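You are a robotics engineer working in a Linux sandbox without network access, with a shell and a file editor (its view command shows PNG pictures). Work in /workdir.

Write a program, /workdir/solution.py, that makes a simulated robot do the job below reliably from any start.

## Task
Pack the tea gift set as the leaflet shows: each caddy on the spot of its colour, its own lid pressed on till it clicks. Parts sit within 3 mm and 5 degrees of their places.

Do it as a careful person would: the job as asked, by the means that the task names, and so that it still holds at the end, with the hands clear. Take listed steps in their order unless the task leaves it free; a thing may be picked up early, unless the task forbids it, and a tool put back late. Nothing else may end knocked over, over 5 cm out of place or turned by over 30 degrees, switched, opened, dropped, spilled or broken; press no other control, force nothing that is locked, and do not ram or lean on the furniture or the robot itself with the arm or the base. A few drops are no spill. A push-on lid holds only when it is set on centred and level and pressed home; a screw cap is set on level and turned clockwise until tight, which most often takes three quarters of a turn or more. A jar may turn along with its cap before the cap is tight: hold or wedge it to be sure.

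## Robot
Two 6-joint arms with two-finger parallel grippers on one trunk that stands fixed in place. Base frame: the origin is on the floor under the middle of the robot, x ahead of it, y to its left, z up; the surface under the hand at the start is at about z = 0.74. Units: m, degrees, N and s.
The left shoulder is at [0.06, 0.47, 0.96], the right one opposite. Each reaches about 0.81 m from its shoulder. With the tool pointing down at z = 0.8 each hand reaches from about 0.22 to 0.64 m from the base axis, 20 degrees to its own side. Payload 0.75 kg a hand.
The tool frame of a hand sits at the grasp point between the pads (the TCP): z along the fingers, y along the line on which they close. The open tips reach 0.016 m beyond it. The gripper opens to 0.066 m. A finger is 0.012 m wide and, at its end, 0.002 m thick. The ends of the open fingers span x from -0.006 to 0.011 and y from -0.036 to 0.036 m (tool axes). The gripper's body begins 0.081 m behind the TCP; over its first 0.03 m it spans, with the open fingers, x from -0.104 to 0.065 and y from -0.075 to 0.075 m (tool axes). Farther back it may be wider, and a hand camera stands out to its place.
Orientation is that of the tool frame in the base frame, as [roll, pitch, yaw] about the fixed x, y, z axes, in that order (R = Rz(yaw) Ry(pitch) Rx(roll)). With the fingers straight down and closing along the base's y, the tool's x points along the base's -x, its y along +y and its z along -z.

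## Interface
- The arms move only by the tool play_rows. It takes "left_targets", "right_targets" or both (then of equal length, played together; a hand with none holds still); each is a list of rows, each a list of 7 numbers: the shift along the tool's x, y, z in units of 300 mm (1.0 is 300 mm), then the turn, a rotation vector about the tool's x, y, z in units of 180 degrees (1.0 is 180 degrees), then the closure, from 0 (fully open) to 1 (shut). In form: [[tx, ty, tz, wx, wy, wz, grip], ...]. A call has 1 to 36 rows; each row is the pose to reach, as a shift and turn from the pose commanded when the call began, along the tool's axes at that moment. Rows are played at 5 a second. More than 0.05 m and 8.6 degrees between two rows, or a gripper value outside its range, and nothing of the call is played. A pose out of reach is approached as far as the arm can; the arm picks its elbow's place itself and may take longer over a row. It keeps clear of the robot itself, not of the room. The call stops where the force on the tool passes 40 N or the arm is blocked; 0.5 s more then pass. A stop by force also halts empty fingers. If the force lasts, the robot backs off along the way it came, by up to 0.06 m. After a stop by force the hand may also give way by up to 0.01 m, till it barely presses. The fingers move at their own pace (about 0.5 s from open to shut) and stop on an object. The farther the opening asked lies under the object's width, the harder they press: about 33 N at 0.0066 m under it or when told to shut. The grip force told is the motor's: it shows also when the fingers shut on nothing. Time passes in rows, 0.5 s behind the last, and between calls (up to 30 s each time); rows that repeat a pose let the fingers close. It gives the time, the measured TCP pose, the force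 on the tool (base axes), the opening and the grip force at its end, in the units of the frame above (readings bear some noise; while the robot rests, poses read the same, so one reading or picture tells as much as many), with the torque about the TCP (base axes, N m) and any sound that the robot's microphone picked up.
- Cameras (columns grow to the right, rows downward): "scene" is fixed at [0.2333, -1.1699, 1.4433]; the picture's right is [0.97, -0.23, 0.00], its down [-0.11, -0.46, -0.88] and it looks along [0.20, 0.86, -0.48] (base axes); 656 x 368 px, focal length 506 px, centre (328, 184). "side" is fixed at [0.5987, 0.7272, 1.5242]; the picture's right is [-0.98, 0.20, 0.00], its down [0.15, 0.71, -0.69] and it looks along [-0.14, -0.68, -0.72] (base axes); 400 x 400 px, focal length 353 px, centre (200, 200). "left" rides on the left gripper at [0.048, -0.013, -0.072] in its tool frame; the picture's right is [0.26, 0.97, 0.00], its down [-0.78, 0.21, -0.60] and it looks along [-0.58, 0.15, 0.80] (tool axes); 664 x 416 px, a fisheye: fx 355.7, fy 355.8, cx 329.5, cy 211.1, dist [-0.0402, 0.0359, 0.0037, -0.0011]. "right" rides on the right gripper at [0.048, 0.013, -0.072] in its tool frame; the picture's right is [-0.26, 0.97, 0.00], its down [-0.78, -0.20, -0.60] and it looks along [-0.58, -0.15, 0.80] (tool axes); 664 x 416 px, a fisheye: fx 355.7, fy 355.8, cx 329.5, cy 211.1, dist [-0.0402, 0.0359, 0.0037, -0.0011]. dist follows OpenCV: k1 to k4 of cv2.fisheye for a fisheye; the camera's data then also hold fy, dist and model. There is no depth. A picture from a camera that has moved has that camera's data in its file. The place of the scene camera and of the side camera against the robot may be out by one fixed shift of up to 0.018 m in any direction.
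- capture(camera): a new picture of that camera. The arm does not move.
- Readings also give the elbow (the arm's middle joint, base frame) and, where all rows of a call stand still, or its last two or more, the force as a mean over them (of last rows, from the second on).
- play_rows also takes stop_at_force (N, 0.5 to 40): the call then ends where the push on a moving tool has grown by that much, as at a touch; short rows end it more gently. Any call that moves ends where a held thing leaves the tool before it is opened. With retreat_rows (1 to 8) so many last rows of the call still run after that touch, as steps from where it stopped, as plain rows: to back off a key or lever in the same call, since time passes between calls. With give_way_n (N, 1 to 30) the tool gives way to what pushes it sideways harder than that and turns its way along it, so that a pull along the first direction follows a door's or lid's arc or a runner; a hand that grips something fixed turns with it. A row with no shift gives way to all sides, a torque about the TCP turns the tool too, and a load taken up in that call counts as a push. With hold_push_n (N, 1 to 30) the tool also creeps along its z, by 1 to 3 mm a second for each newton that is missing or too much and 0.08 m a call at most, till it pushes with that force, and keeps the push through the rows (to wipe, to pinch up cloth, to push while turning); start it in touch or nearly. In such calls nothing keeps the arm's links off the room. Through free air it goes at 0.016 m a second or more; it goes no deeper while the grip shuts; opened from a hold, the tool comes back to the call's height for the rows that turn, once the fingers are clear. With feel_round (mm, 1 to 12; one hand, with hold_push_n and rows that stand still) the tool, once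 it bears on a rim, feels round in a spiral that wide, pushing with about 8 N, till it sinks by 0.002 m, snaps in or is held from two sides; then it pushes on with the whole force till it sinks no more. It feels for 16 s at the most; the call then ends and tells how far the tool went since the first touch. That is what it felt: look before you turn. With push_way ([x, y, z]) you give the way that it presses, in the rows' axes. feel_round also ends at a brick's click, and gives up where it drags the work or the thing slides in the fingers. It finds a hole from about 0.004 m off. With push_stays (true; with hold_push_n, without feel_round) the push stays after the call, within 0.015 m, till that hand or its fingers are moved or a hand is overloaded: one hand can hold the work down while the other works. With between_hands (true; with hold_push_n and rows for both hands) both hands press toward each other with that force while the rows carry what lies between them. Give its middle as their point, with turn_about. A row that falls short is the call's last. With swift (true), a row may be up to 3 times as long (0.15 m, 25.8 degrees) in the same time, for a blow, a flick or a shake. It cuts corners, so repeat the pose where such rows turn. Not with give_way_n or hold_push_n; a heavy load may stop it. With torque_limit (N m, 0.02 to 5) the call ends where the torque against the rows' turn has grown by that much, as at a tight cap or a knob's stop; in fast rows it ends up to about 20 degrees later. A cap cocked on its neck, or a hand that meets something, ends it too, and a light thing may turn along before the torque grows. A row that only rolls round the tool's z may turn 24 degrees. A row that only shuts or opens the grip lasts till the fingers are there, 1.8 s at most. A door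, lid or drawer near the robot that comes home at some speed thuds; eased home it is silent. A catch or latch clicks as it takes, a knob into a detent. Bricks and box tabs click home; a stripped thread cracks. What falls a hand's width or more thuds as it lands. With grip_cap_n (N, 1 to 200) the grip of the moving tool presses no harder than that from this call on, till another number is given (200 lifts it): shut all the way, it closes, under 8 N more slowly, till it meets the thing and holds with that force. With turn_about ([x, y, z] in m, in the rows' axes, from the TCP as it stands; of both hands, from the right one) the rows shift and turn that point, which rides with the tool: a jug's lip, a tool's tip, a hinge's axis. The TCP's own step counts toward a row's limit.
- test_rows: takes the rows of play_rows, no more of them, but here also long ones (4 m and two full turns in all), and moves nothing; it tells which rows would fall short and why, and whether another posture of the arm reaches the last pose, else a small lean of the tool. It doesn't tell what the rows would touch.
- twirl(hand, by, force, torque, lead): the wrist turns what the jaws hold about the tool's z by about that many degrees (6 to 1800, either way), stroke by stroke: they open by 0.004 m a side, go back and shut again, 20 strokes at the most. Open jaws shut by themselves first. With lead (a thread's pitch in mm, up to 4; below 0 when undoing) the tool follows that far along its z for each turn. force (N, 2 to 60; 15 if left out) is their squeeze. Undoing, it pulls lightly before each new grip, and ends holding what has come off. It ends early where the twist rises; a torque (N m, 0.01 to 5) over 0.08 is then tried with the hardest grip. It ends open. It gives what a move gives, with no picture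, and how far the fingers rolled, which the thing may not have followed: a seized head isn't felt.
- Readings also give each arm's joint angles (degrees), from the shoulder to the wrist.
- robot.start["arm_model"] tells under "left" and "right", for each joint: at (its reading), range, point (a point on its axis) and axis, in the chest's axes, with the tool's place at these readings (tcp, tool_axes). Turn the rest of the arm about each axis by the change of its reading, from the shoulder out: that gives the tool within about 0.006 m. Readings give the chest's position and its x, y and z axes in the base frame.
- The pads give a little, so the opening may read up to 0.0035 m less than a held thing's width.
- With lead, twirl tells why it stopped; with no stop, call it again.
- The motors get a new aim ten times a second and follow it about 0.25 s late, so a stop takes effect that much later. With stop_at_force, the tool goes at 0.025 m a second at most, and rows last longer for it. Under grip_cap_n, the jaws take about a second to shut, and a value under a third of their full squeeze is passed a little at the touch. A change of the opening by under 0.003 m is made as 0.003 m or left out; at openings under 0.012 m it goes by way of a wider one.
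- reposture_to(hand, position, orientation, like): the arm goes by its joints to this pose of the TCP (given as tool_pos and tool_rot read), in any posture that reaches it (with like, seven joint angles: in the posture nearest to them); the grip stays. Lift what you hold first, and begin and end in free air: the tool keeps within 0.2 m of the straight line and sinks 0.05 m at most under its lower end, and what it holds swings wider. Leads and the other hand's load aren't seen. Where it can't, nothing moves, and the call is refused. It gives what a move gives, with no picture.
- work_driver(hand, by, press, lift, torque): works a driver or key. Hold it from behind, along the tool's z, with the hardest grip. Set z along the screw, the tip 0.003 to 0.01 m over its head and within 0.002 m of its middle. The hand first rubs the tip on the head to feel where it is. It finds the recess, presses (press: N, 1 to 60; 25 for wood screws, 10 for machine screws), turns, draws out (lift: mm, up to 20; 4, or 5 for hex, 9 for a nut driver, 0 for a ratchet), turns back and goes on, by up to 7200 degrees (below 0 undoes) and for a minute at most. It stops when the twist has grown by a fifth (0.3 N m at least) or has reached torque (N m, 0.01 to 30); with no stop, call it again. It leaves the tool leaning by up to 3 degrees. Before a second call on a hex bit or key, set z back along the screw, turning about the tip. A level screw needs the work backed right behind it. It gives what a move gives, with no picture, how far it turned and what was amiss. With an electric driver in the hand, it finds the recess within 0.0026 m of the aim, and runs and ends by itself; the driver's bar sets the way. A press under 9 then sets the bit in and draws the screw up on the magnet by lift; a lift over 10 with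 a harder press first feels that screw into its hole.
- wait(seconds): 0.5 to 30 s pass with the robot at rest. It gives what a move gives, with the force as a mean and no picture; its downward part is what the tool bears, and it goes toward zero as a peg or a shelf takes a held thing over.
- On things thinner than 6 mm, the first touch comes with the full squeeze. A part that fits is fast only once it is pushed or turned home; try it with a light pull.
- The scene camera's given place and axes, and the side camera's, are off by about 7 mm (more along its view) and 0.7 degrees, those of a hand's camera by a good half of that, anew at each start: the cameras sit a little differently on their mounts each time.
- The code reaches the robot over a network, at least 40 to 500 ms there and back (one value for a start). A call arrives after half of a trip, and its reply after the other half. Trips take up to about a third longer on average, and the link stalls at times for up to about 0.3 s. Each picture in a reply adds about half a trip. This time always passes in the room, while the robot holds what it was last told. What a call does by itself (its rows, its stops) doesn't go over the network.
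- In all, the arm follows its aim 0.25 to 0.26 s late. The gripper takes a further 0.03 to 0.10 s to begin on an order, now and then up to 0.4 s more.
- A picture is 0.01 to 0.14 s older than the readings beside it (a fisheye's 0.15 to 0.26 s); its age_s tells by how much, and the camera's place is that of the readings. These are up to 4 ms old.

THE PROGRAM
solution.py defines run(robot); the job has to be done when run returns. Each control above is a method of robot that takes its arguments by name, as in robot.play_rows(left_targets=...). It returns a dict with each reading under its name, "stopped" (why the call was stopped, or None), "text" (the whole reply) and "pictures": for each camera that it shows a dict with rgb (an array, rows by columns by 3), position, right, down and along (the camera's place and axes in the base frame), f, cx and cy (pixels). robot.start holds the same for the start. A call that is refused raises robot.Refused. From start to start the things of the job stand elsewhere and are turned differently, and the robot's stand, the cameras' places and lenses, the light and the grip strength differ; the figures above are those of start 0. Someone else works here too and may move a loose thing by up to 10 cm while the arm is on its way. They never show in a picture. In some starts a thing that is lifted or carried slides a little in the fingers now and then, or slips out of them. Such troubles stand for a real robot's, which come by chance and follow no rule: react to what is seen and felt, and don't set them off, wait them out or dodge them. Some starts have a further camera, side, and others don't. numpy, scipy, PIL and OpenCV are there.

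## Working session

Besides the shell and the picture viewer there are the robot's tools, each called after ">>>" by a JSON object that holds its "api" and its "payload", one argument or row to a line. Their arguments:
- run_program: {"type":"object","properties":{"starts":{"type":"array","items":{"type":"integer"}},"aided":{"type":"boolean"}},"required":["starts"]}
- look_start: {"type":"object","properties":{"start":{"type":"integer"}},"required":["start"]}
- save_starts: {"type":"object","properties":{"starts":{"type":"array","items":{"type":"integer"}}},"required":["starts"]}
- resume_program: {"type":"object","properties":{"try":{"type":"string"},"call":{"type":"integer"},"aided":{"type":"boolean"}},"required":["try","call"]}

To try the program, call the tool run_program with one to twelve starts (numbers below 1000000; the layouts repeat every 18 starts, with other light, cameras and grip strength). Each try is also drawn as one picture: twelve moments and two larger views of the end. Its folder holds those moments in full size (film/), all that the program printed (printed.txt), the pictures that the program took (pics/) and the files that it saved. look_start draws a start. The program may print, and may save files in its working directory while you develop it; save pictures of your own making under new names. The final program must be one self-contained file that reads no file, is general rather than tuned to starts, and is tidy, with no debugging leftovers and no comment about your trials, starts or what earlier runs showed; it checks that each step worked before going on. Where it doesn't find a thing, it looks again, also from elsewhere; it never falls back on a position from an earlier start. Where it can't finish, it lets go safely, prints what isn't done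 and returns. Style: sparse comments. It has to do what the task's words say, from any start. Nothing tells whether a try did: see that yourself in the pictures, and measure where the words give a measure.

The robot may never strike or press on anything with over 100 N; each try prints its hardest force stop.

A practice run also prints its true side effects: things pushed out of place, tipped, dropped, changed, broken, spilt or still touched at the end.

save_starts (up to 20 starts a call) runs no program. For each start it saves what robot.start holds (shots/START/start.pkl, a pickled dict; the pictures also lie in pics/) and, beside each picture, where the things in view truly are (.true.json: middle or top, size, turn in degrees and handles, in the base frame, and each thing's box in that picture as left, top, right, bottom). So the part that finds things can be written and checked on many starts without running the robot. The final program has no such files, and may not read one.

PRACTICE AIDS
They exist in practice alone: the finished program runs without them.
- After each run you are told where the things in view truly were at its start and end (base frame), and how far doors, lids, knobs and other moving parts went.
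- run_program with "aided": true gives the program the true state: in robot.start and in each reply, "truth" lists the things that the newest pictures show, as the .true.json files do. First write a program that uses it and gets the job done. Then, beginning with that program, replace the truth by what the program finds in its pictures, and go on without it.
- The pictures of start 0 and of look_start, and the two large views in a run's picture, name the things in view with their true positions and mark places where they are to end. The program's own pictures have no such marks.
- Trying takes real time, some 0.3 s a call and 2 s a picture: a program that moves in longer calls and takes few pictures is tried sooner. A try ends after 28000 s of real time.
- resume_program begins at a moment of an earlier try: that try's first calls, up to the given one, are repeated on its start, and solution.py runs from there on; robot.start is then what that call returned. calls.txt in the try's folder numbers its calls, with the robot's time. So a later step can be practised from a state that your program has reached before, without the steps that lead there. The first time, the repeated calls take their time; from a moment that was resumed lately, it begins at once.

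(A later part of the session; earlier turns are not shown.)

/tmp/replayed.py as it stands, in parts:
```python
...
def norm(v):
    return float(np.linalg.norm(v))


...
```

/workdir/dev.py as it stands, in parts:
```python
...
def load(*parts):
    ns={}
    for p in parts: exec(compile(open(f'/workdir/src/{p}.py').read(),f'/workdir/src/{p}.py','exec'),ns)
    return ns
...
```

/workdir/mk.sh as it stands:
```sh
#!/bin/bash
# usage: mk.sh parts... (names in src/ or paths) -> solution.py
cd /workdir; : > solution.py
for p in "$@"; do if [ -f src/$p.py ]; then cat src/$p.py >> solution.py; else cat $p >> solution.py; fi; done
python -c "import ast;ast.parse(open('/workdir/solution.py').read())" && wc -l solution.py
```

View /workdir/v/r.png

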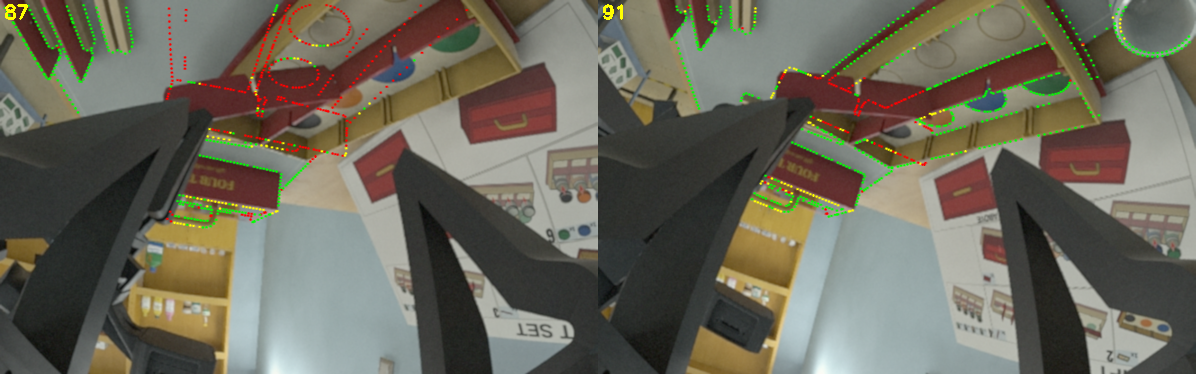

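```bash
cd /workdir && export OMP_NUM_THREADS=1; cat > t67.py <<'EOF'
"""true motion of seated things relative to the long divider, by call (aided runs)"""
import pickle,sys,glob,numpy as np,re
for run in [r for g in sys.argv[1:] for r in sorted(glob.glob(g))]:
    start,log=pickle.load(open(run+'/calls.pkl','rb')); last={}; out=[]; ref=None
    picks=[(int(l[1:].split()[0]),l.split('PICK ')[1].split(' x ')[0]) for l in open(run+'/dev.txt') if 'PICK' in l]
    for c,(n,k,rep) in enumerate(log,1):
        for t in rep.get('truth') or []:
            p=np.array(t['centre'])*1e3; name=t['name']
            if 'lid' in name or 'cover' in name or 'short' in name: continue
            seated={'long':773,'cadd':786,'cup':781}['long' if 'long' in name else 'cadd' if 'caddy' in name else 'cup']
            key=(name,round((p[1]+20)/66) if 'cup' in name and 0 else 0)
            if 'cup' in name:
                key=next((k for k in last if k[0]==name and np.linalg.norm(last[k][1]-p)<25),(name,c))
            if abs(p[2]-seated)>1.5: last.pop(key,None); continue
            if key in last and np.linalg.norm(last[key][1][:2]-p[:2])>2.1:
                cur=[q for q in picks if q[0]<c][-1]
                tags=sorted({l[2]['tag'][-1] for l in log[last[key][0]:c] if l[0]=='play_rows'})
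                out.append(f"{last[key][0]}-{c} {name.replace(' tea','')} {(p-last[key][1])[:2].round()} during {cur[1]} {tags}")
            last[key]=(c,p)
    print(run[5:],*out,sep='\n   ')
EOF
python t67.py 'runs/029*202?' 'runs/028*202?' 'runs/029*300[0-3]' runs/028_start1064 | cut -c1-170; awk -F'[][ ]' '$2>=84 && $2<=100' runs/029_start2020/dev.txt | cut -c1-170;  awk -F'[][ ]' '$2>=118 && $2<=131' runs/028_start2021/dev.txt | cut -c1-170
```

```text
029_start2020
   287-288 green caddy [ 2. -1.] during green caddy left lean 20 ['settle']
   398-399 blue caddy [4. 4.] during orange lid left lean 41 ['jaws']
   413-414 blue caddy [-1.  2.] during orange lid left lean 41 ['withdraw']
   572-572 tea cup [ 2. 62.] during cup left lean 28 []
   579-579 tea cup [ 1. 65.] during cup left lean 28 []
   580-580 tea cup [ 1. 65.] during cup left lean 28 []
   581-581 tea cup [ 1. 65.] during cup left lean 28 []
   582-582 tea cup [ 1. 65.] during cup left lean 28 []
   583-583 tea cup [ 1. 65.] during cup left lean 10 []
   584-584 tea cup [ 1. 65.] during cup left lean 10 []
   585-585 tea cup [ 1. 65.] during cup left lean 10 []
   586-586 tea cup [ 1. 65.] during cup left lean 10 []
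   587-587 tea cup [ 1. 65.] during cup left lean 10 []
   588-588 tea cup [ 1. 65.] during cup left lean 10 []
   589-589 tea cup [ 1. 65.] during cup left lean 10 []
   590-590 tea cup [ 1. 65.] during cup left lean 10 []
   591-591 tea cup [ 1. 65.] during cup left lean 10 []
   592-592 tea cup [ 1. 65.] during cup left lean 10 []
   593-593 tea cup [ 1. 65.] during cup left lean 10 []
   594-594 tea cup [ 1. 65.] during cup left lean 10 []
   595-595 tea cup [ 1. 65.] during cup left lean 10 []
   596-596 tea cup [ 1. 65.] during cup left lean 10 []
   597-597 tea cup [ 1. 65.] during cup left lean 10 []
   598-598 tea cup [ 1. 65.] during cup left lean 10 []
   599-599 tea cup [ 1. 65.] during cup left lean 10 []
   600-600 tea cup [ 1. 65.] during cup left lean 10 []
   601-601 tea cup [ 1. 65.] during cup left lean 10 []
   602-602 tea cup [ 1. 65.] during cup left lean 0 []
   603-603 tea cup [ 1. 65.] during cup left lean 0 []
   604-604 tea cup [ 1. 65.] during cup left lean 0 []
   605-605 tea cup [ 1. 65.] during cup left lean 0 []
   606-606 tea cup [ 1. 65.] during cup left lean 0 []
   607-607 tea cup [ 1. 65.] during cup left lean 0 []
   608-608 tea cup [ 1. 65.] during cup left lean 0 []
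   609-609 tea cup [ 1. 65.] during cup left lean 0 []
   610-610 tea cup [ 1. 65.] during cup left lean 0 []
   611-611 tea cup [ 1. 65.] during cup left lean 0 []
   612-612 tea cup [ 1. 65.] during cup left lean 0 []
   613-613 tea cup [ 1. 65.] during cup left lean 0 []
   614-614 tea cup [ 1. 65.] during cup left lean 0 []
   615-615 tea cup [ 1. 65.] during cup left lean 0 []
   616-616 tea cup [ 1. 65.] during cup left lean 0 []
   617-617 tea cup [ 1. 65.] during cup left lean 0 []
   618-618 tea cup [ 1. 65.] during cup right lean 20 []
   619-619 tea cup [ 1. 65.] during cup right lean 20 []
   620-620 tea cup [ 1. 65.] during cup right lean 20 []
   621-621 tea cup [ 1. 65.] during cup right lean 20 []
   622-622 tea cup [ 1. 65.] during cup right lean 20 []
   623-623 tea cup [ 1. 65.] during cup right lean 20 []
   624-624 tea cup [ 1. 65.] during cup right lean 20 []
   625-625 tea cup [ 1. 65.] during cup right lean 20 []
   626-626 tea cup [ 1. 65.] during cup right lean 20 []
   627-627 tea cup [ 1. 65.] during cup right lean 20 []
   628-628 tea cup [ 1. 65.] during cup right lean 20 []
   629-629 tea cup [ 1. 65.] during cup right lean 20 []
   630-630 tea cup [ 1. 65.] during cup right lean 20 []
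   631-631 tea cup [ 1. 65.] during cup right lean 20 []
   631-631 tea cup [  -1. -131.] during cup right lean 20 []
   632-632 tea cup [ 1. 65.] during cup right lean 20 []
029_start2024
   175-176 blue caddy [ 2. -1.] during blue caddy left lean 28 ['settle']
   431-431 tea cup [ 0. 65.] during cup left lean 10 []
   432-432 tea cup [ 0. 65.] during cup left lean 10 []
   433-433 tea cup [ 0. 65.] during cup left lean 10 []
   434-434 tea cup [ 0. 65.] during cup left lean 10 []
   435-435 tea cup [ 0. 65.] during cup left lean 10 []
   436-436 tea cup [ 0. 65.] during cup left lean 0 []
   437-437 tea cup [ 0. 65.] during cup left lean 0 []
   438-438 tea cup [ 0. 65.] during cup left lean 0 []
   439-439 tea cup [ 0. 65.] during cup left lean 0 []
   440-440 tea cup [ 0. 65.] during cup left lean 0 []
   441-441 tea cup [ 0. 65.] during cup left lean 0 []
   442-442 tea cup [ 0. 65.] during cup left lean 0 []
   443-443 tea cup [ 0. 65.] during cup left lean 0 []
   444-444 tea cup [ 0. 65.] during cup left lean 0 []
   445-445 tea cup [ 0. 65.] during cup left lean 0 []
   446-446 tea cup [ 0. 65.] during cup left lean 0 []
   447-447 tea cup [ 0. 65.] during cup left lean 0 []
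   448-448 tea cup [ 0. 65.] during cup left lean 0 []
   449-449 tea cup [ 0. 65.] during cup left lean 0 []
   450-450 tea cup [ 0. 65.] during cup left lean 0 []
   451-451 tea cup [ 0. 65.] during cup left lean 0 []
   452-452 tea cup [ 0. 65.] during cup right lean 20 []
   453-453 tea cup [ 0. 65.] during cup right lean 20 []
   454-454 tea cup [ 0. 65.] during cup right lean 20 []
   455-455 tea cup [ 0. 65.] during cup right lean 20 []
   456-456 tea cup [ 0. 65.] during cup right lean 20 []
   457-457 tea cup [ 0. 65.] during cup right lean 20 []
   458-458 tea cup [ 0. 65.] during cup right lean 20 []
   459-459 tea cup [ 0. 65.] during cup right lean 20 []
   460-460 tea cup [ 0. 65.] during cup right lean 20 []
   461-461 tea cup [ 0. 65.] during cup right lean 20 []
   462-462 tea cup [ 0. 65.] during cup right lean 20 []
   463-463 tea cup [ 0. 65.] during cup right lean 20 []
   464-464 tea cup [ 0. 65.] during cup right lean 20 []
   465-465 tea cup [ 0. 65.] during cup right lean 20 []
   466-466 tea cup [ 0. 65.] during cup right lean 20 []
   466-466 tea cup [   0. -196.] during cup right lean 20 []
   467-467 tea cup [ 0. 65.] during cup right lean 20 []
029_start2025
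   330-331 orange caddy [2. 1.] during orange lid left lean 47 ['settle']
   331-332 orange caddy [-2. -2.] during orange lid left lean 47 ['settle']
   353-354 blue caddy [-2.  2.] during orange lid left lean 47 ['withdraw']
   470-470 tea cup [ 0. 65.] during cup left lean 10 []
   508-508 tea cup [  1. -66.] during cup right lean 10 []
029_start2026
   505-505 tea cup [  0. -65.] during cup left lean 28 []
   561-561 tea cup [   0. -198.] during cup right lean 20 []
028_start2020
   411-412 green caddy [ 2. -1.] during green lid left lean 20 ['settle']
   524-525 tea cup [ 2. -2.] during cup left lean 28 ['settle']
   551-551 tea cup [ 0. 66.] during cup left lean 10 []
   552-552 tea cup [ 0. 66.] during cup left lean 10 []
   553-553 tea cup [ 0. 66.] during cup left lean 10 []
   554-554 tea cup [ 0. 66.] during cup left lean 10 []
   555-555 tea cup [ 0. 66.] during cup left lean 10 []
   556-556 tea cup [ 0. 66.] during cup left lean 0 []
   557-557 tea cup [ 0. 66.] during cup left lean 0 []
   558-558 tea cup [ 0. 66.] during cup left lean 0 []
   559-559 tea cup [ 0. 66.] during cup left lean 0 []
   560-560 tea cup [ 0. 66.] during cup left lean 0 []
   561-561 tea cup [ 0. 66.] during cup left lean 0 []
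   562-562 tea cup [ 0. 66.] during cup left lean 0 []
   563-563 tea cup [ 0. 66.] during cup left lean 0 []
   564-564 tea cup [ 0. 66.] during cup left lean 0 []
   565-565 tea cup [ 0. 66.] during cup left lean 0 []
   566-566 tea cup [ 0. 66.] during cup left lean 0 []
   567-567 tea cup [ 0. 66.] during cup left lean 0 []
   568-568 tea cup [ 0. 66.] during cup left lean 0 []
   569-569 tea cup [ 0. 66.] during cup left lean 0 []
   570-570 tea cup [ 0. 66.] during cup left lean 0 []
   571-571 tea cup [ 0. 66.] during cup left lean 0 []
   572-572 tea cup [ 0. 66.] during cup left lean 0 []
   573-573 tea cup [ 0. 66.] during cup left lean 0 []
   574-574 tea cup [ 0. 66.] during cup left lean 0 []
   575-575 tea cup [ 0. 66.] during cup left lean 0 []
   576-576 tea cup [ 0. 66.] during cup left lean 0 []
   577-577 tea cup [ 0. 66.] during cup left lean 0 []
   578-578 tea cup [ 0. 66.] during cup left lean 0 []
   579-579 tea cup [ 0. 66.] during cup left lean 0 []
   580-580 tea cup [ 0. 66.] during cup left lean 0 []
   581-581 tea cup [ 0. 66.] during cup left lean 0 []
   582-582 tea cup [ 0. 66.] during cup left lean 0 []
   583-583 tea cup [ 0. 66.] during cup left lean 0 []
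   584-584 tea cup [ 0. 66.] during cup left lean 0 []
   585-585 tea cup [ 0. 66.] during cup left lean 0 []
   586-586 tea cup [ 0. 66.] during cup left lean 0 []
   587-587 tea cup [ 0. 66.] during cup left lean 0 []
   588-588 tea cup [ 0. 66.] during cup left lean 0 []
   589-589 tea cup [ 0. 66.] during cup left lean 0 []
   590-590 tea cup [ 0. 66.] during cup left lean 0 []
   591-591 tea cup [ 0. 66.] during cup left lean 0 []
   592-592 tea cup [ 0. 66.] during cup left lean 0 []
   593-593 tea cup [ 0. 66.] during cup left lean 0 []
   594-594 tea cup [ 0. 66.] during cup left lean 0 []
   595-595 tea cup [ 0. 66.] during cup left lean 0 []
   596-596 tea cup [ 0. 66.] during cup left lean 0 []
   597-597 tea cup [ 0. 66.] during cup left lean 0 []
   598-598 tea cup [ 0. 66.] during cup left lean 0 []
   599-599 tea cup [ 0. 66.] during cup left lean 0 []
   600-600 tea cup [ 0. 66.] during cup left lean 0 []
   601-601 tea cup [ 0. 66.] during cup left lean 0 []
   602-602 tea cup [ 0. 66.] during cup left lean 0 []
   603-603 tea cup [ 0. 66.] during cup left lean 0 []
   604-604 tea cup [ 0. 66.] during cup left lean 0 []
   605-605 tea cup [ 0. 66.] during cup left lean 0 []
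   606-606 tea cup [ 0. 66.] during cup left lean 0 []
   607-607 tea cup [ 0. 66.] during cup left lean 0 []
   608-608 tea cup [ 0. 66.] during cup left lean 0 []
   609-609 tea cup [ 0. 66.] during cup left lean 0 []
   610-610 tea cup [ 0. 66.] during cup left lean 0 []
   611-611 tea cup [ 0. 66.] during cup left lean 0 []
   612-612 tea cup [ 0. 66.] during cup left lean 0 []
   613-613 tea cup [ 0. 66.] during cup left lean 0 []
   614-614 tea cup [ 0. 66.] during cup left lean 0 []
   615-615 tea cup [ 0. 66.] during cup left lean 0 []
   616-616 tea cup [ 0. 66.] during cup left lean 0 []
   617-617 tea cup [ 0. 66.] during cup left lean 0 []
   618-618 tea cup [ 0. 66.] during cup left lean 0 []
   619-619 tea cup [ 0. 66.] during cup left lean 0 []
   620-620 tea cup [ 0. 66.] during cup left lean 0 []
   621-621 tea cup [ 0. 66.] during cup left lean 0 []
   622-622 tea cup [ 0. 66.] during cup left lean 0 []
   623-623 tea cup [ 0. 66.] during cup left lean 0 []
   624-624 tea cup [ 0. 66.] during cup left lean 0 []
   625-625 tea cup [ 0. 66.] during cup left lean 0 []
   626-626 tea cup [ 0. 66.] during cup left lean 0 []
   627-627 tea cup [ 0. 66.] during cup left lean 0 []
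   628-628 tea cup [ 0. 66.] during cup left lean 0 []
   629-629 tea cup [ 0. 66.] during cup left lean 0 []
   630-630 tea cup [ 0. 66.] during cup left lean 0 []
   631-631 tea cup [ 0. 66.] during cup left lean 0 []
   632-632 tea cup [ 0. 66.] during cup left lean 0 []
   633-633 tea cup [ 0. 66.] during cup left lean 0 []
   634-634 tea cup [ 0. 66.] during cup left lean 0 []
   635-635 tea cup [ 0. 66.] during cup left lean 0 []
   636-636 tea cup [ 0. 66.] during cup left lean 0 []
   637-637 tea cup [ 0. 66.] during cup left lean 0 []
   638-638 tea cup [ 0. 66.] during cup left lean 0 []
   639-639 tea cup [ 0. 66.] during cup left lean 0 []
   640-640 tea cup [ 0. 66.] during cup left lean 0 []
   641-641 tea cup [ 0. 66.] during cup left lean 0 []
   642-642 tea cup [ 0. 66.] during cup left lean 0 []
   643-643 tea cup [ 0. 66.] during cup left lean 0 []
   644-644 tea cup [ 0. 66.] during cup left lean 0 []
   645-645 tea cup [ 0. 66.] during cup left lean 0 []
   646-646 tea cup [ 0. 66.] during cup left lean 0 []
   647-647 tea cup [ 0. 66.] during cup left lean 0 []
   648-648 tea cup [ 0. 66.] during cup left lean 0 []
   649-649 tea cup [ 0. 66.] during cup left lean 0 []
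   650-650 tea cup [ 0. 66.] during cup left lean 0 []
   651-651 tea cup [ 0. 66.] during cup left lean 0 []
   652-652 tea cup [ 0. 66.] during cup left lean 0 []
   653-653 tea cup [ 0. 66.] during cup left lean 0 []
   654-654 tea cup [ 0. 66.] during cup left lean 0 []
   655-655 tea cup [ 0. 66.] during cup left lean 0 []
   656-656 tea cup [ 0. 66.] during cup left lean 0 []
   657-657 tea cup [ 0. 66.] during cup left lean 0 []
   658-658 tea cup [ 0. 66.] during cup left lean 0 []
   659-659 tea cup [ 0. 66.] during cup left lean 0 []
   660-660 tea cup [ 0. 66.] during cup left lean 0 []
   661-661 tea cup [ 0. 66.] during cup left lean 0 []
   662-662 tea cup [ 0. 66.] during cup left lean 0 []
   663-663 tea cup [ 0. 66.] during cup left lean 0 []
   664-664 tea cup [ 0. 66.] during cup left lean 0 []
   665-665 tea cup [ 0. 66.] during cup left lean 0 []
   666-666 tea cup [ 0. 66.] during cup left lean 0 []
   667-667 tea cup [ 0. 66.] during cup left lean 0 []
   668-668 tea cup [ 0. 66.] during cup left lean 0 []
   669-669 tea cup [ 0. 66.] during cup left lean 0 []
028_start2021
   132-133 long divider [ 2. -2.] during short divider left lean 20 ['press']
   144-145 long divider [-2.  1.] during short divider left lean 20 ['settle']
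   373-374 blue caddy [ 2. -1.] during blue lid left lean 35 ['settle']
   545-545 tea cup [ 2. 65.] during cup left lean 35 []
   551-551 tea cup [ 0. 66.] during cup left lean 35 []
   552-552 tea cup [ 0. 66.] during cup left lean 35 []
   553-553 tea cup [ 0. 66.] during cup left lean 35 []
   554-554 tea cup [ 0. 66.] during cup left lean 35 []
   555-555 tea cup [ 0. 66.] during cup left lean 20 []
   556-556 tea cup [ 0. 66.] during cup left lean 20 []
   557-557 tea cup [ 0. 66.] during cup left lean 20 []
   558-558 tea cup [ 0. 66.] during cup left lean 20 []
   559-559 tea cup [ 0. 66.] during cup left lean 20 []
   560-560 tea cup [ 0. 66.] during cup left lean 20 []
   561-561 tea cup [ 0. 66.] during cup left lean 20 []
   562-562 tea cup [ 0. 66.] during cup left lean 20 []
   563-563 tea cup [ 0. 66.] during cup left lean 20 []
   564-564 tea cup [ 0. 66.] during cup left lean 20 []
   565-565 tea cup [ 0. 66.] during cup left lean 20 []
   566-566 tea cup [ 0. 66.] during cup left lean 20 []
   567-567 tea cup [ 0. 66.] during cup left lean 20 []
   568-568 tea cup [ 0. 66.] during cup left lean 20 []
   569-569 tea cup [ 0. 66.] during cup left lean 20 []
   570-570 tea cup [ 0. 66.] during cup left lean 20 []
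   571-571 tea cup [ 0. 66.] during cup left lean 20 []
   572-572 tea cup [ 0. 66.] during cup left lean 20 []
   573-573 tea cup [   1. -131.] during cup left lean 20 []
   573-573 tea cup [ 0. 66.] during cup left lean 20 []
   574-574 tea cup [   1. -131.] during cup left lean 20 []
   574-574 tea cup [ 0. 66.] during cup left lean 20 []
   575-575 tea cup [   1. -131.] during cup left lean 20 []
   575-575 tea cup [ 0. 66.] during cup left lean 20 []
   576-576 tea cup [   1. -131.] during cup left lean 20 []
   576-576 tea cup [ 0. 66.] during cup left lean 20 []
   577-577 tea cup [   1. -131.] during cup left lean 20 []
   577-577 tea cup [ 0. 66.] during cup left lean 20 []
   578-578 tea cup [   1. -131.] during cup left lean 0 []
   578-578 tea cup [ 0. 66.] during cup left lean 0 []
   579-579 tea cup [   1. -131.] during cup left lean 0 []
   579-579 tea cup [ 0. 66.] during cup left lean 0 []
   580-580 tea cup [   1. -131.] during cup left lean 0 []
   580-580 tea cup [ 0. 66.] during cup left lean 0 []
   581-581 tea cup [   1. -131.] during cup left lean 0 []
   581-581 tea cup [ 0. 66.] during cup left lean 0 []
   582-582 tea cup [   1. -131.] during cup left lean 0 []
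   582-582 tea cup [ 0. 66.] during cup left lean 0 []
   583-583 tea cup [   1. -131.] during cup left lean 0 []
   583-583 tea cup [ 0. 66.] during cup left lean 0 []
   584-584 tea cup [   1. -131.] during cup left lean 0 []
   584-584 tea cup [ 0. 66.] during cup left lean 0 []
   585-585 tea cup [   1. -131.] during cup left lean 0 []
   585-585 tea cup [ 0. 66.] during cup left lean 0 []
   586-586 tea cup [   1. -131.] during cup left lean 0 []
   586-586 tea cup [ 0. 66.] during cup left lean 0 []
   587-587 tea cup [   1. -131.] during cup left lean 0 []
   587-587 tea cup [ 0. 66.] during cup left lean 0 []
   588-588 tea cup [   1. -131.] during cup left lean 0 []
   588-588 tea cup [ 0. 66.] during cup left lean 0 []
   589-589 tea cup [   1. -131.] during cup left lean 0 []
   589-589 tea cup [ 0. 66.] during cup left lean 0 []
   590-590 tea cup [   1. -131.] during cup left lean 0 []
   590-590 tea cup [ 0. 66.] during cup left lean 0 []
   591-591 tea cup [   1. -131.] during cup left lean 0 []
   591-591 tea cup [ 0. 66.] during cup left lean 0 []
   592-592 tea cup [   1. -131.] during cup left lean 0 []
   592-592 tea cup [ 0. 66.] during cup left lean 0 []
   593-593 tea cup [   1. -131.] during cup left lean 0 []
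   593-593 tea cup [ 0. 66.] during cup left lean 0 []
   594-594 tea cup [   1. -131.] during cup right lean 20 []
   594-594 tea cup [ 0. 66.] during cup right lean 20 []
   595-595 tea cup [   1. -131.] during cup right lean 20 []
   595-595 tea cup [ 0. 66.] during cup right lean 20 []
   596-596 tea cup [   1. -131.] during cup right lean 20 []
   596-596 tea cup [ 0. 66.] during cup right lean 20 []
   597-597 tea cup [   1. -131.] during cup right lean 20 []
   597-597 tea cup [ 0. 66.] during cup right lean 20 []
   598-598 tea cup [   1. -131.] during cup right lean 20 []
   598-598 tea cup [ 0. 66.] during cup right lean 20 []
   599-599 tea cup [   1. -131.] during cup right lean 20 []
   599-599 tea cup [ 0. 66.] during cup right lean 20 []
   600-600 tea cup [   1. -131.] during cup right lean 20 []
   600-600 tea cup [ 0. 66.] during cup right lean 20 []
   601-601 tea cup [   1. -131.] during cup right lean 20 []
   601-601 tea cup [ 0. 66.] during cup right lean 20 []
   602-602 tea cup [   1. -131.] during cup right lean 20 []
   602-602 tea cup [ 0. 66.] during cup right lean 20 []
   603-603 tea cup [   1. -131.] during cup right lean 20 []
   603-603 tea cup [ 0. 66.] during cup right lean 20 []
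   604-604 tea cup [   1. -131.] during cup right lean 20 []
   604-604 tea cup [ 0. 66.] during cup right lean 20 []
   605-605 tea cup [   1. -131.] during cup right lean 20 []
   605-605 tea cup [ 0. 66.] during cup right lean 20 []
   606-606 tea cup [   1. -131.] during cup right lean 20 []
   606-606 tea cup [ 0. 66.] during cup right lean 20 []
   607-607 tea cup [   1. -131.] during cup right lean 20 []
   607-607 tea cup [ 0. 66.] during cup right lean 20 []
   608-608 tea cup [   1. -131.] during cup right lean 20 []
   608-608 tea cup [ 0. 66.] during cup right lean 20 []
   609-609 tea cup [   1. -131.] during cup right lean 20 []
   609-609 tea cup [ 0. 66.] during cup right lean 20 []
   610-610 tea cup [   1. -131.] during cup right lean 20 []
   610-610 tea cup [ 0. 66.] during cup right lean 20 []
   610-610 tea cup [   0. -132.] during cup right lean 20 []
   611-611 tea cup [   1. -131.] during cup right lean 20 []
   611-611 tea cup [ 0. 66.] during cup right lean 20 []
   612-612 tea cup [   1. -131.] during cup right lean 20 []
028_start2022
   460-460 tea cup [  0. -67.] during cup right lean 10 []
   533-533 tea cup [  0. -65.] during cup right lean 10 []
028_start2023
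   311-312 green caddy [1. 3.] during green lid left lean 53 ['jaws']
   314-315 green caddy [ 1. -2.] during green lid left lean 53 ['settle']
   315-316 green caddy [ 1. -2.] during green lid left lean 53 ['settle']
   539-539 tea cup [121.  22.] during cup left lean 47 []
   540-540 tea cup [121.  21.] during cup left lean 47 []
   571-571 tea cup [-1. 66.] during cup right lean 20 []
   572-572 tea cup [-1. 66.] during cup right lean 20 []
   583-583 tea cup [-3. 64.] during cup right lean 20 []
   584-584 tea cup [-3. 64.] during cup right lean 20 []
   585-585 tea cup [-3. 64.] during cup right lean 20 []
   611-611 tea cup [-3. 65.] during cup right lean 20 []
   612-612 tea cup [-3. 65.] during cup right lean 20 []
   613-613 tea cup [-3. 65.] during cup right lean 20 []
   614-614 tea cup [-3. 65.] during cup right lean 20 []
   615-615 tea cup [-3. 65.] during cup right lean 20 []
   616-616 tea cup [-3. 65.] during cup right lean 20 []
   617-617 tea cup [-3. 65.] during cup right lean 20 []
   618-618 tea cup [-3. 65.] during cup right lean 20 []
   619-619 tea cup [-3. 65.] during cup right lean 20 []
   620-620 tea cup [-3. 65.] during cup right lean 20 []
   631-631 tea cup [ 0. 66.] during cup right lean 20 []
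   632-632 tea cup [ 0. 66.] during cup right lean 20 []
   633-633 tea cup [ 0. 66.] during cup right lean 20 []
   634-634 tea cup [ 0. 66.] during cup right lean 20 []
   635-635 tea cup [ 0. 66.] during cup right lean 35 []
   636-636 tea cup [ 0. 66.] during cup right lean 35 []
   637-637 tea cup [ 0. 66.] during cup right lean 35 []
   638-638 tea cup [ 0. 66.] during cup right lean 35 []
   639-639 tea cup [ 0. 66.] during cup right lean 35 []
   640-640 tea cup [ 0. 66.] during cup right lean 35 []
   641-641 tea cup [ 0. 66.] during cup right lean 35 []
   642-642 tea cup [ 0. 66.] during cup right lean 35 []
   643-643 tea cup [ 0. 66.] during cup right lean 35 []
   644-644 tea cup [ 0. 66.] during cup right lean 35 []
   645-645 tea cup [ 0. 66.] during cup right lean 35 []
   646-646 tea cup [ 0. 66.] during cup right lean 35 []
   647-647 tea cup [ 0. 66.] during cup right lean 35 []
   648-648 tea cup [ 0. 66.] during cup right lean 35 []
   649-649 tea cup [ 0. 66.] during cup right lean 35 []
   650-650 tea cup [ 0. 66.] during cup right lean 35 []
   651-651 tea cup [ 0. 66.] during cup right lean 35 []
   652-652 tea cup [ 0. 66.] during cup right lean 35 []
   653-653 tea cup [ 0. 66.] during cup right lean 35 []
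   654-654 tea cup [ 0. 66.] during cup right lean 35 []
   655-655 tea cup [ 0. 66.] during cup right lean 35 []
   656-656 tea cup [ 0. 66.] during cup right lean 35 []
   657-657 tea cup [ 0. 66.] during cup right lean 35 []
   657-657 tea cup [   0. -133.] during cup right lean 35 []
   658-658 tea cup [ 0. 66.] during cup right lean 35 []
   658-658 tea cup [   0. -133.] during cup right lean 35 []
   659-659 tea cup [ 0. 66.] during cup right lean 35 []
   659-659 tea cup [   0. -133.] during cup right lean 35 []
   660-660 tea cup [ 0. 66.] during cup right lean 35 []
   660-660 tea cup [   0. -133.] during cup right lean 35 []
   661-661 tea cup [ 0. 66.] during cup right lean 20 []
   661-661 tea cup [   0. -133.] during cup right lean 20 []
   662-662 tea cup [ 0. 66.] during cup right lean 20 []
   662-662 tea cup [   0. -133.] during cup right lean 20 []
   663-663 tea cup [ 0. 66.] during cup right lean 20 []
   663-663 tea cup [   0. -133.] during cup right lean 20 []
   664-664 tea cup [ 0. 66.] during cup right lean 20 []
   664-664 tea cup [   0. -133.] during cup right lean 20 []
   665-665 tea cup [ 0. 66.] during cup right lean 20 []
   665-665 tea cup [   0. -133.] during cup right lean 20 []
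   666-666 tea cup [ 0. 66.] during cup right lean 20 []
   666-666 tea cup [   0. -133.] during cup right lean 20 []
   667-667 tea cup [ 0. 66.] during cup right lean 20 []
   667-667 tea cup [   0. -133.] during cup right lean 20 []
   668-668 tea cup [ 0. 66.] during cup right lean 20 []
   668-668 tea cup [   0. -133.] during cup right lean 20 []
   669-669 tea cup [ 0. 66.] during cup right lean 20 []
   669-669 tea cup [   0. -133.] during cup right lean 20 []
   670-670 tea cup [ 0. 66.] during cup right lean 20 []
   670-670 tea cup [   0. -133.] during cup right lean 20 []
   671-671 tea cup [ 0. 66.] during cup right lean 20 []
   671-671 tea cup [   0. -133.] during cup right lean 20 []
   672-672 tea cup [ 0. 66.] during cup right lean 20 []
   672-672 tea cup [   0. -133.] during cup right lean 20 []
   673-673 tea cup [ 0. 66.] during cup right lean 20 []
   673-673 tea cup [   0. -133.] during cup right lean 20 []
   674-674 tea cup [ 0. 66.] during cup right lean 20 []
   674-674 tea cup [   0. -133.] during cup right lean 20 []
   675-675 tea cup [ 0. 66.] during cup right lean 20 []
   675-675 tea cup [   0. -133.] during cup right lean 20 []
   676-676 tea cup [ 0. 66.] during cup right lean 20 []
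   676-676 tea cup [   0. -133.] during cup right lean 20 []
   677-677 tea cup [ 0. 66.] during cup right lean 20 []
   677-677 tea cup [   0. -133.] during cup right lean 20 []
   678-678 tea cup [ 0. 66.] during cup right lean 20 []
   678-678 tea cup [   0. -133.] during cup right lean 20 []
   678-678 tea cup [ -1. -66.] during cup right lean 20 []
   679-679 tea cup [ 0. 66.] during cup right lean 20 []
   679-679 tea cup [   0. -133.] during cup right lean 20 []
   680-680 tea cup [ 0. 66.] during cup right lean 20 []
029_start3000
   468-468 tea cup [  1. -66.] during cup left lean 35 []
   469-469 tea cup [  1. -66.] during cup left lean 35 []
   470-470 tea cup [  1. -66.] during cup left lean 35 []
   471-471 tea cup [  1. -66.] during cup left lean 35 []
   472-472 tea cup [  1. -66.] during cup left lean 35 []
   473-473 tea cup [  1. -66.] during cup left lean 10 []
   474-474 tea cup [  1. -66.] during cup left lean 10 []
   475-475 tea cup [  1. -66.] during cup left lean 10 []
   476-476 tea cup [  1. -66.] during cup left lean 10 []
   477-477 tea cup [  1. -66.] during cup left lean 10 []
   478-478 tea cup [  1. -66.] during cup left lean 10 []
   479-479 tea cup [  1. -66.] during cup left lean 10 []
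   480-480 tea cup [  1. -66.] during cup left lean 10 []
   481-481 tea cup [  1. -66.] during cup left lean 10 []
   482-482 tea cup [  1. -66.] during cup left lean 10 []
   483-483 tea cup [  1. -66.] during cup left lean 10 []
   484-484 tea cup [  1. -66.] during cup left lean 10 []
   485-485 tea cup [  1. -66.] during cup left lean 10 []
   486-486 tea cup [  1. -66.] during cup left lean 10 []
   487-487 tea cup [  1. -66.] during cup left lean 10 []
   487-487 tea cup [  0. 131.] during cup left lean 10 []
   488-488 tea cup [  1. -66.] during cup left lean 10 []
029_start3001
   461-461 tea cup [-1. 65.] during cup left lean 28 []
   462-462 tea cup [-1. 65.] during cup left lean 28 []
   463-463 tea cup [-1. 65.] during cup left lean 28 []
   464-464 tea cup [-1. 65.] during cup left lean 28 []
   465-465 tea cup [-1. 65.] during cup left lean 28 []
   466-466 tea cup [-1. 65.] during cup left lean 10 []
   467-467 tea cup [-1. 65.] during cup left lean 10 []
   468-468 tea cup [-1. 65.] during cup left lean 10 []
   469-469 tea cup [-1. 65.] during cup left lean 10 []
   470-470 tea cup [-1. 65.] during cup left lean 10 []
   471-471 tea cup [-1. 65.] during cup left lean 10 []
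   472-472 tea cup [-1. 65.] during cup left lean 10 []
   473-473 tea cup [-1. 65.] during cup left lean 10 []
   474-474 tea cup [-1. 65.] during cup left lean 10 []
   475-475 tea cup [-1. 65.] during cup left lean 10 []
   476-476 tea cup [-1. 65.] during cup left lean 10 []
   477-477 tea cup [-1. 65.] during cup left lean 10 []
   478-478 tea cup [-1. 65.] during cup left lean 10 []
   479-479 tea cup [-1. 65.] during cup left lean 10 []
   479-479 tea cup [ 0. 67.] during cup left lean 10 []
   480-480 tea cup [-1. 65.] during cup left lean 10 []
   516-517 tea cup [2. 2.] during cup right lean 10 ['settle']
029_start3002
   495-495 tea cup [ 0. 66.] during cup left lean 10 []
029_start3003
   508-508 tea cup [ 0. 66.] during cup left lean 10 []
   544-544 tea cup [ -1. -67.] during cup right lean 10 []
028_start1064
   294-295 blue caddy [-2.  2.] during blue lid left lean 35 ['press']
   332-333 orange caddy [-1. -2.] during orange lid left lean 47 ['settle']
   378-379 green caddy [ 1. -2.] during green lid left lean 20 ['settle']
   415-416 black caddy [-1. -2.] during black lid right lean 20 ['press']
   522-522 tea cup [  -1. -133.] during cup right lean 20 []
   580-581 blue caddy [2. 7.] during cover right lean 31 ['travel']
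   580-581 tea cup [1. 2.] during cover right lean 31 ['travel']
[85 212s]  watch 122/126 moved [-0.  -0.1 -0.  -0.   0.   0. ] est-true [ 0.3  0.1 -0.1] tilt 0.0/0
[87 216s]   settle 2 [0.8 0.3] [ 0.3 -0.5 -0.1]
[88 217s]   jaws -5 -> 1.9 22.7 [-0.3 -0.1 -0.1  0.   0.1  0.1]
[89 219s]  hold 122/126 moved [0. 0. 0. 0. 0. 0.] w 1.9 est-true [-0.1 -0.3  0. ] tilt 0.5/0
[91 230s]  vantage left short divider True [517. 114. 883.]
[92 230s]  hold 86/99 moved [-0.2 -0.   0.7  0.   0.1 -0. ] w 1.9 est-true [ 1.2 -0.1 -0.5] tilt 0.3/0
[93 232s]   settle 1 [ 0.7 -0.8] [-0.3  0.2 -0.3]
[94 232s]  hold 94/100 moved [ 0.3 -0.1 -0.1  0.1  0.1  0. ] w 1.9 est-true [0.3 0.9 0. ] tilt 0.5/0
[96 235s]  hold 83/103 moved [ 0.2 -0.1 -0.2  0.1  0.   0. ] w 1.9 est-true [ 0.4  0.5 -0.6] tilt 0.3/1
[97 238s]   press 3 [ 0.9  0.8  7.6  0.5 -0.2 -0.3] F [0.15, -0.26, 13.19] q [ 51.  60.  44. -19.  62.  56.]
[98 238s]  hold 65/78 moved [-5.7 -0.8 -4.7  1.  -9.2 -0.1] w 1.9 est-true [ 0.3 -0.2 -1.2] tilt 9.4/10
[99 241s]   rest [-0.1 -0.1  0.2  0.   0.1  0.1]
[99 241s] TROUBLE the short divider has caught on something
[118 303s]  hold 91/94 moved [0. 0. 0. 0. 0. 0.] w 1.8 est-true [ 1.2  1.6 -0.4] tilt 0.4/0
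[120 315s]  vantage right short divider True [543. -94. 892.]
[121 315s]  hold 70/72 moved [-0.3  0.   0.2  0.   0.  -0. ] w 1.8 est-true [ 1.6  2.5 -0.6] tilt 0.1/0
[125 323s]   settle 4 [0.9 1. ] [0.3 0.1 0. ]
[126 323s]  hold 88/92 moved [ 0.6 -0.  -0.4  0.  -0.  -0. ] w 1.8 est-true [1.5 2.  0.1] tilt 0.3/0
[129 328s]   settle 3 [0.3 0.2] [-0.   0.1 -0.1]
[130 328s]  hold 93/98 moved [ 0.3 -0.   0.1  0.   0.1 -0. ] w 1.8 est-true [ 1.9  1.7 -0.1] tilt 0.2/0
```

```bash
cd /workdir && ls && ls bak && wc -l src/*.py && cat mkall.sh
```

```text
anch.pkl
ba.py
bak
cal0.py
cal2.pkl
calls.py
close.pkl
cmds.py
dev.py
dims.pkl
ed.py
exp
mk.sh
mkall.sh
mod.py
mod2.py
mont.py
moves.pkl
old_vision.py
pic.py
pics
plant.py
replay.py
rp.py
runs
see.sh
shots
snaps.py
solution.py
src
st.sh
start0
sv.py
t1.py
t10.py
t11.py
t12.py
t13.py
t14.py
t15.py
t16.py
t17.py
t18.py
t19.py
t2.py
t20.py
t21.py
t22.py
t23.py
t24.py
t25.py
t26.py
t27.py
t28.py
t29.py
t3.py
t30.py
t31.py
t32.py
t33.py
t34.py
t35.py
t36.py
t37.py
t38.py
t39.py
t4.py
t40.py
t41.py
t42.py
t43.py
t44.py
t45.py
t46.py
t47.py
t48.py
t49.py
t5.py
t50.py
t51.py
t52.py
t53.py
t54.py
t55.py
t56.py
t57.py
t58.py
t59.py
t6.py
t60.py
t61.py
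t62.py
t63.py
t64.py
t65.py
t66.py
t67.py
t7.py
t8.py
t9.py
tones.pkl
tr.py
v
ws.py
src_a
src_b
src_c
src_d
src_e
src_f
src_g
src_h
src_i
   103 src/a_geom.py
   155 src/b_shape.py
   253 src/c_vision.py
   129 src/d_models.py
   268 src/e_arm.py
   201 src/f_world.py
   196 src/g_search.py
   339 src/h_plan.py
   238 src/i_skills.py
   185 src/j_job.py
   322 src/k_hands.py
   182 src/old_vision.py
    28 src/p0_palette.py
  2599 total
#!/bin/bash
cd /workdir; ./mk.sh a_geom p0_palette b_shape c_vision d_models e_arm f_world g_search h_plan i_skills k_hands j_job "$@"
```

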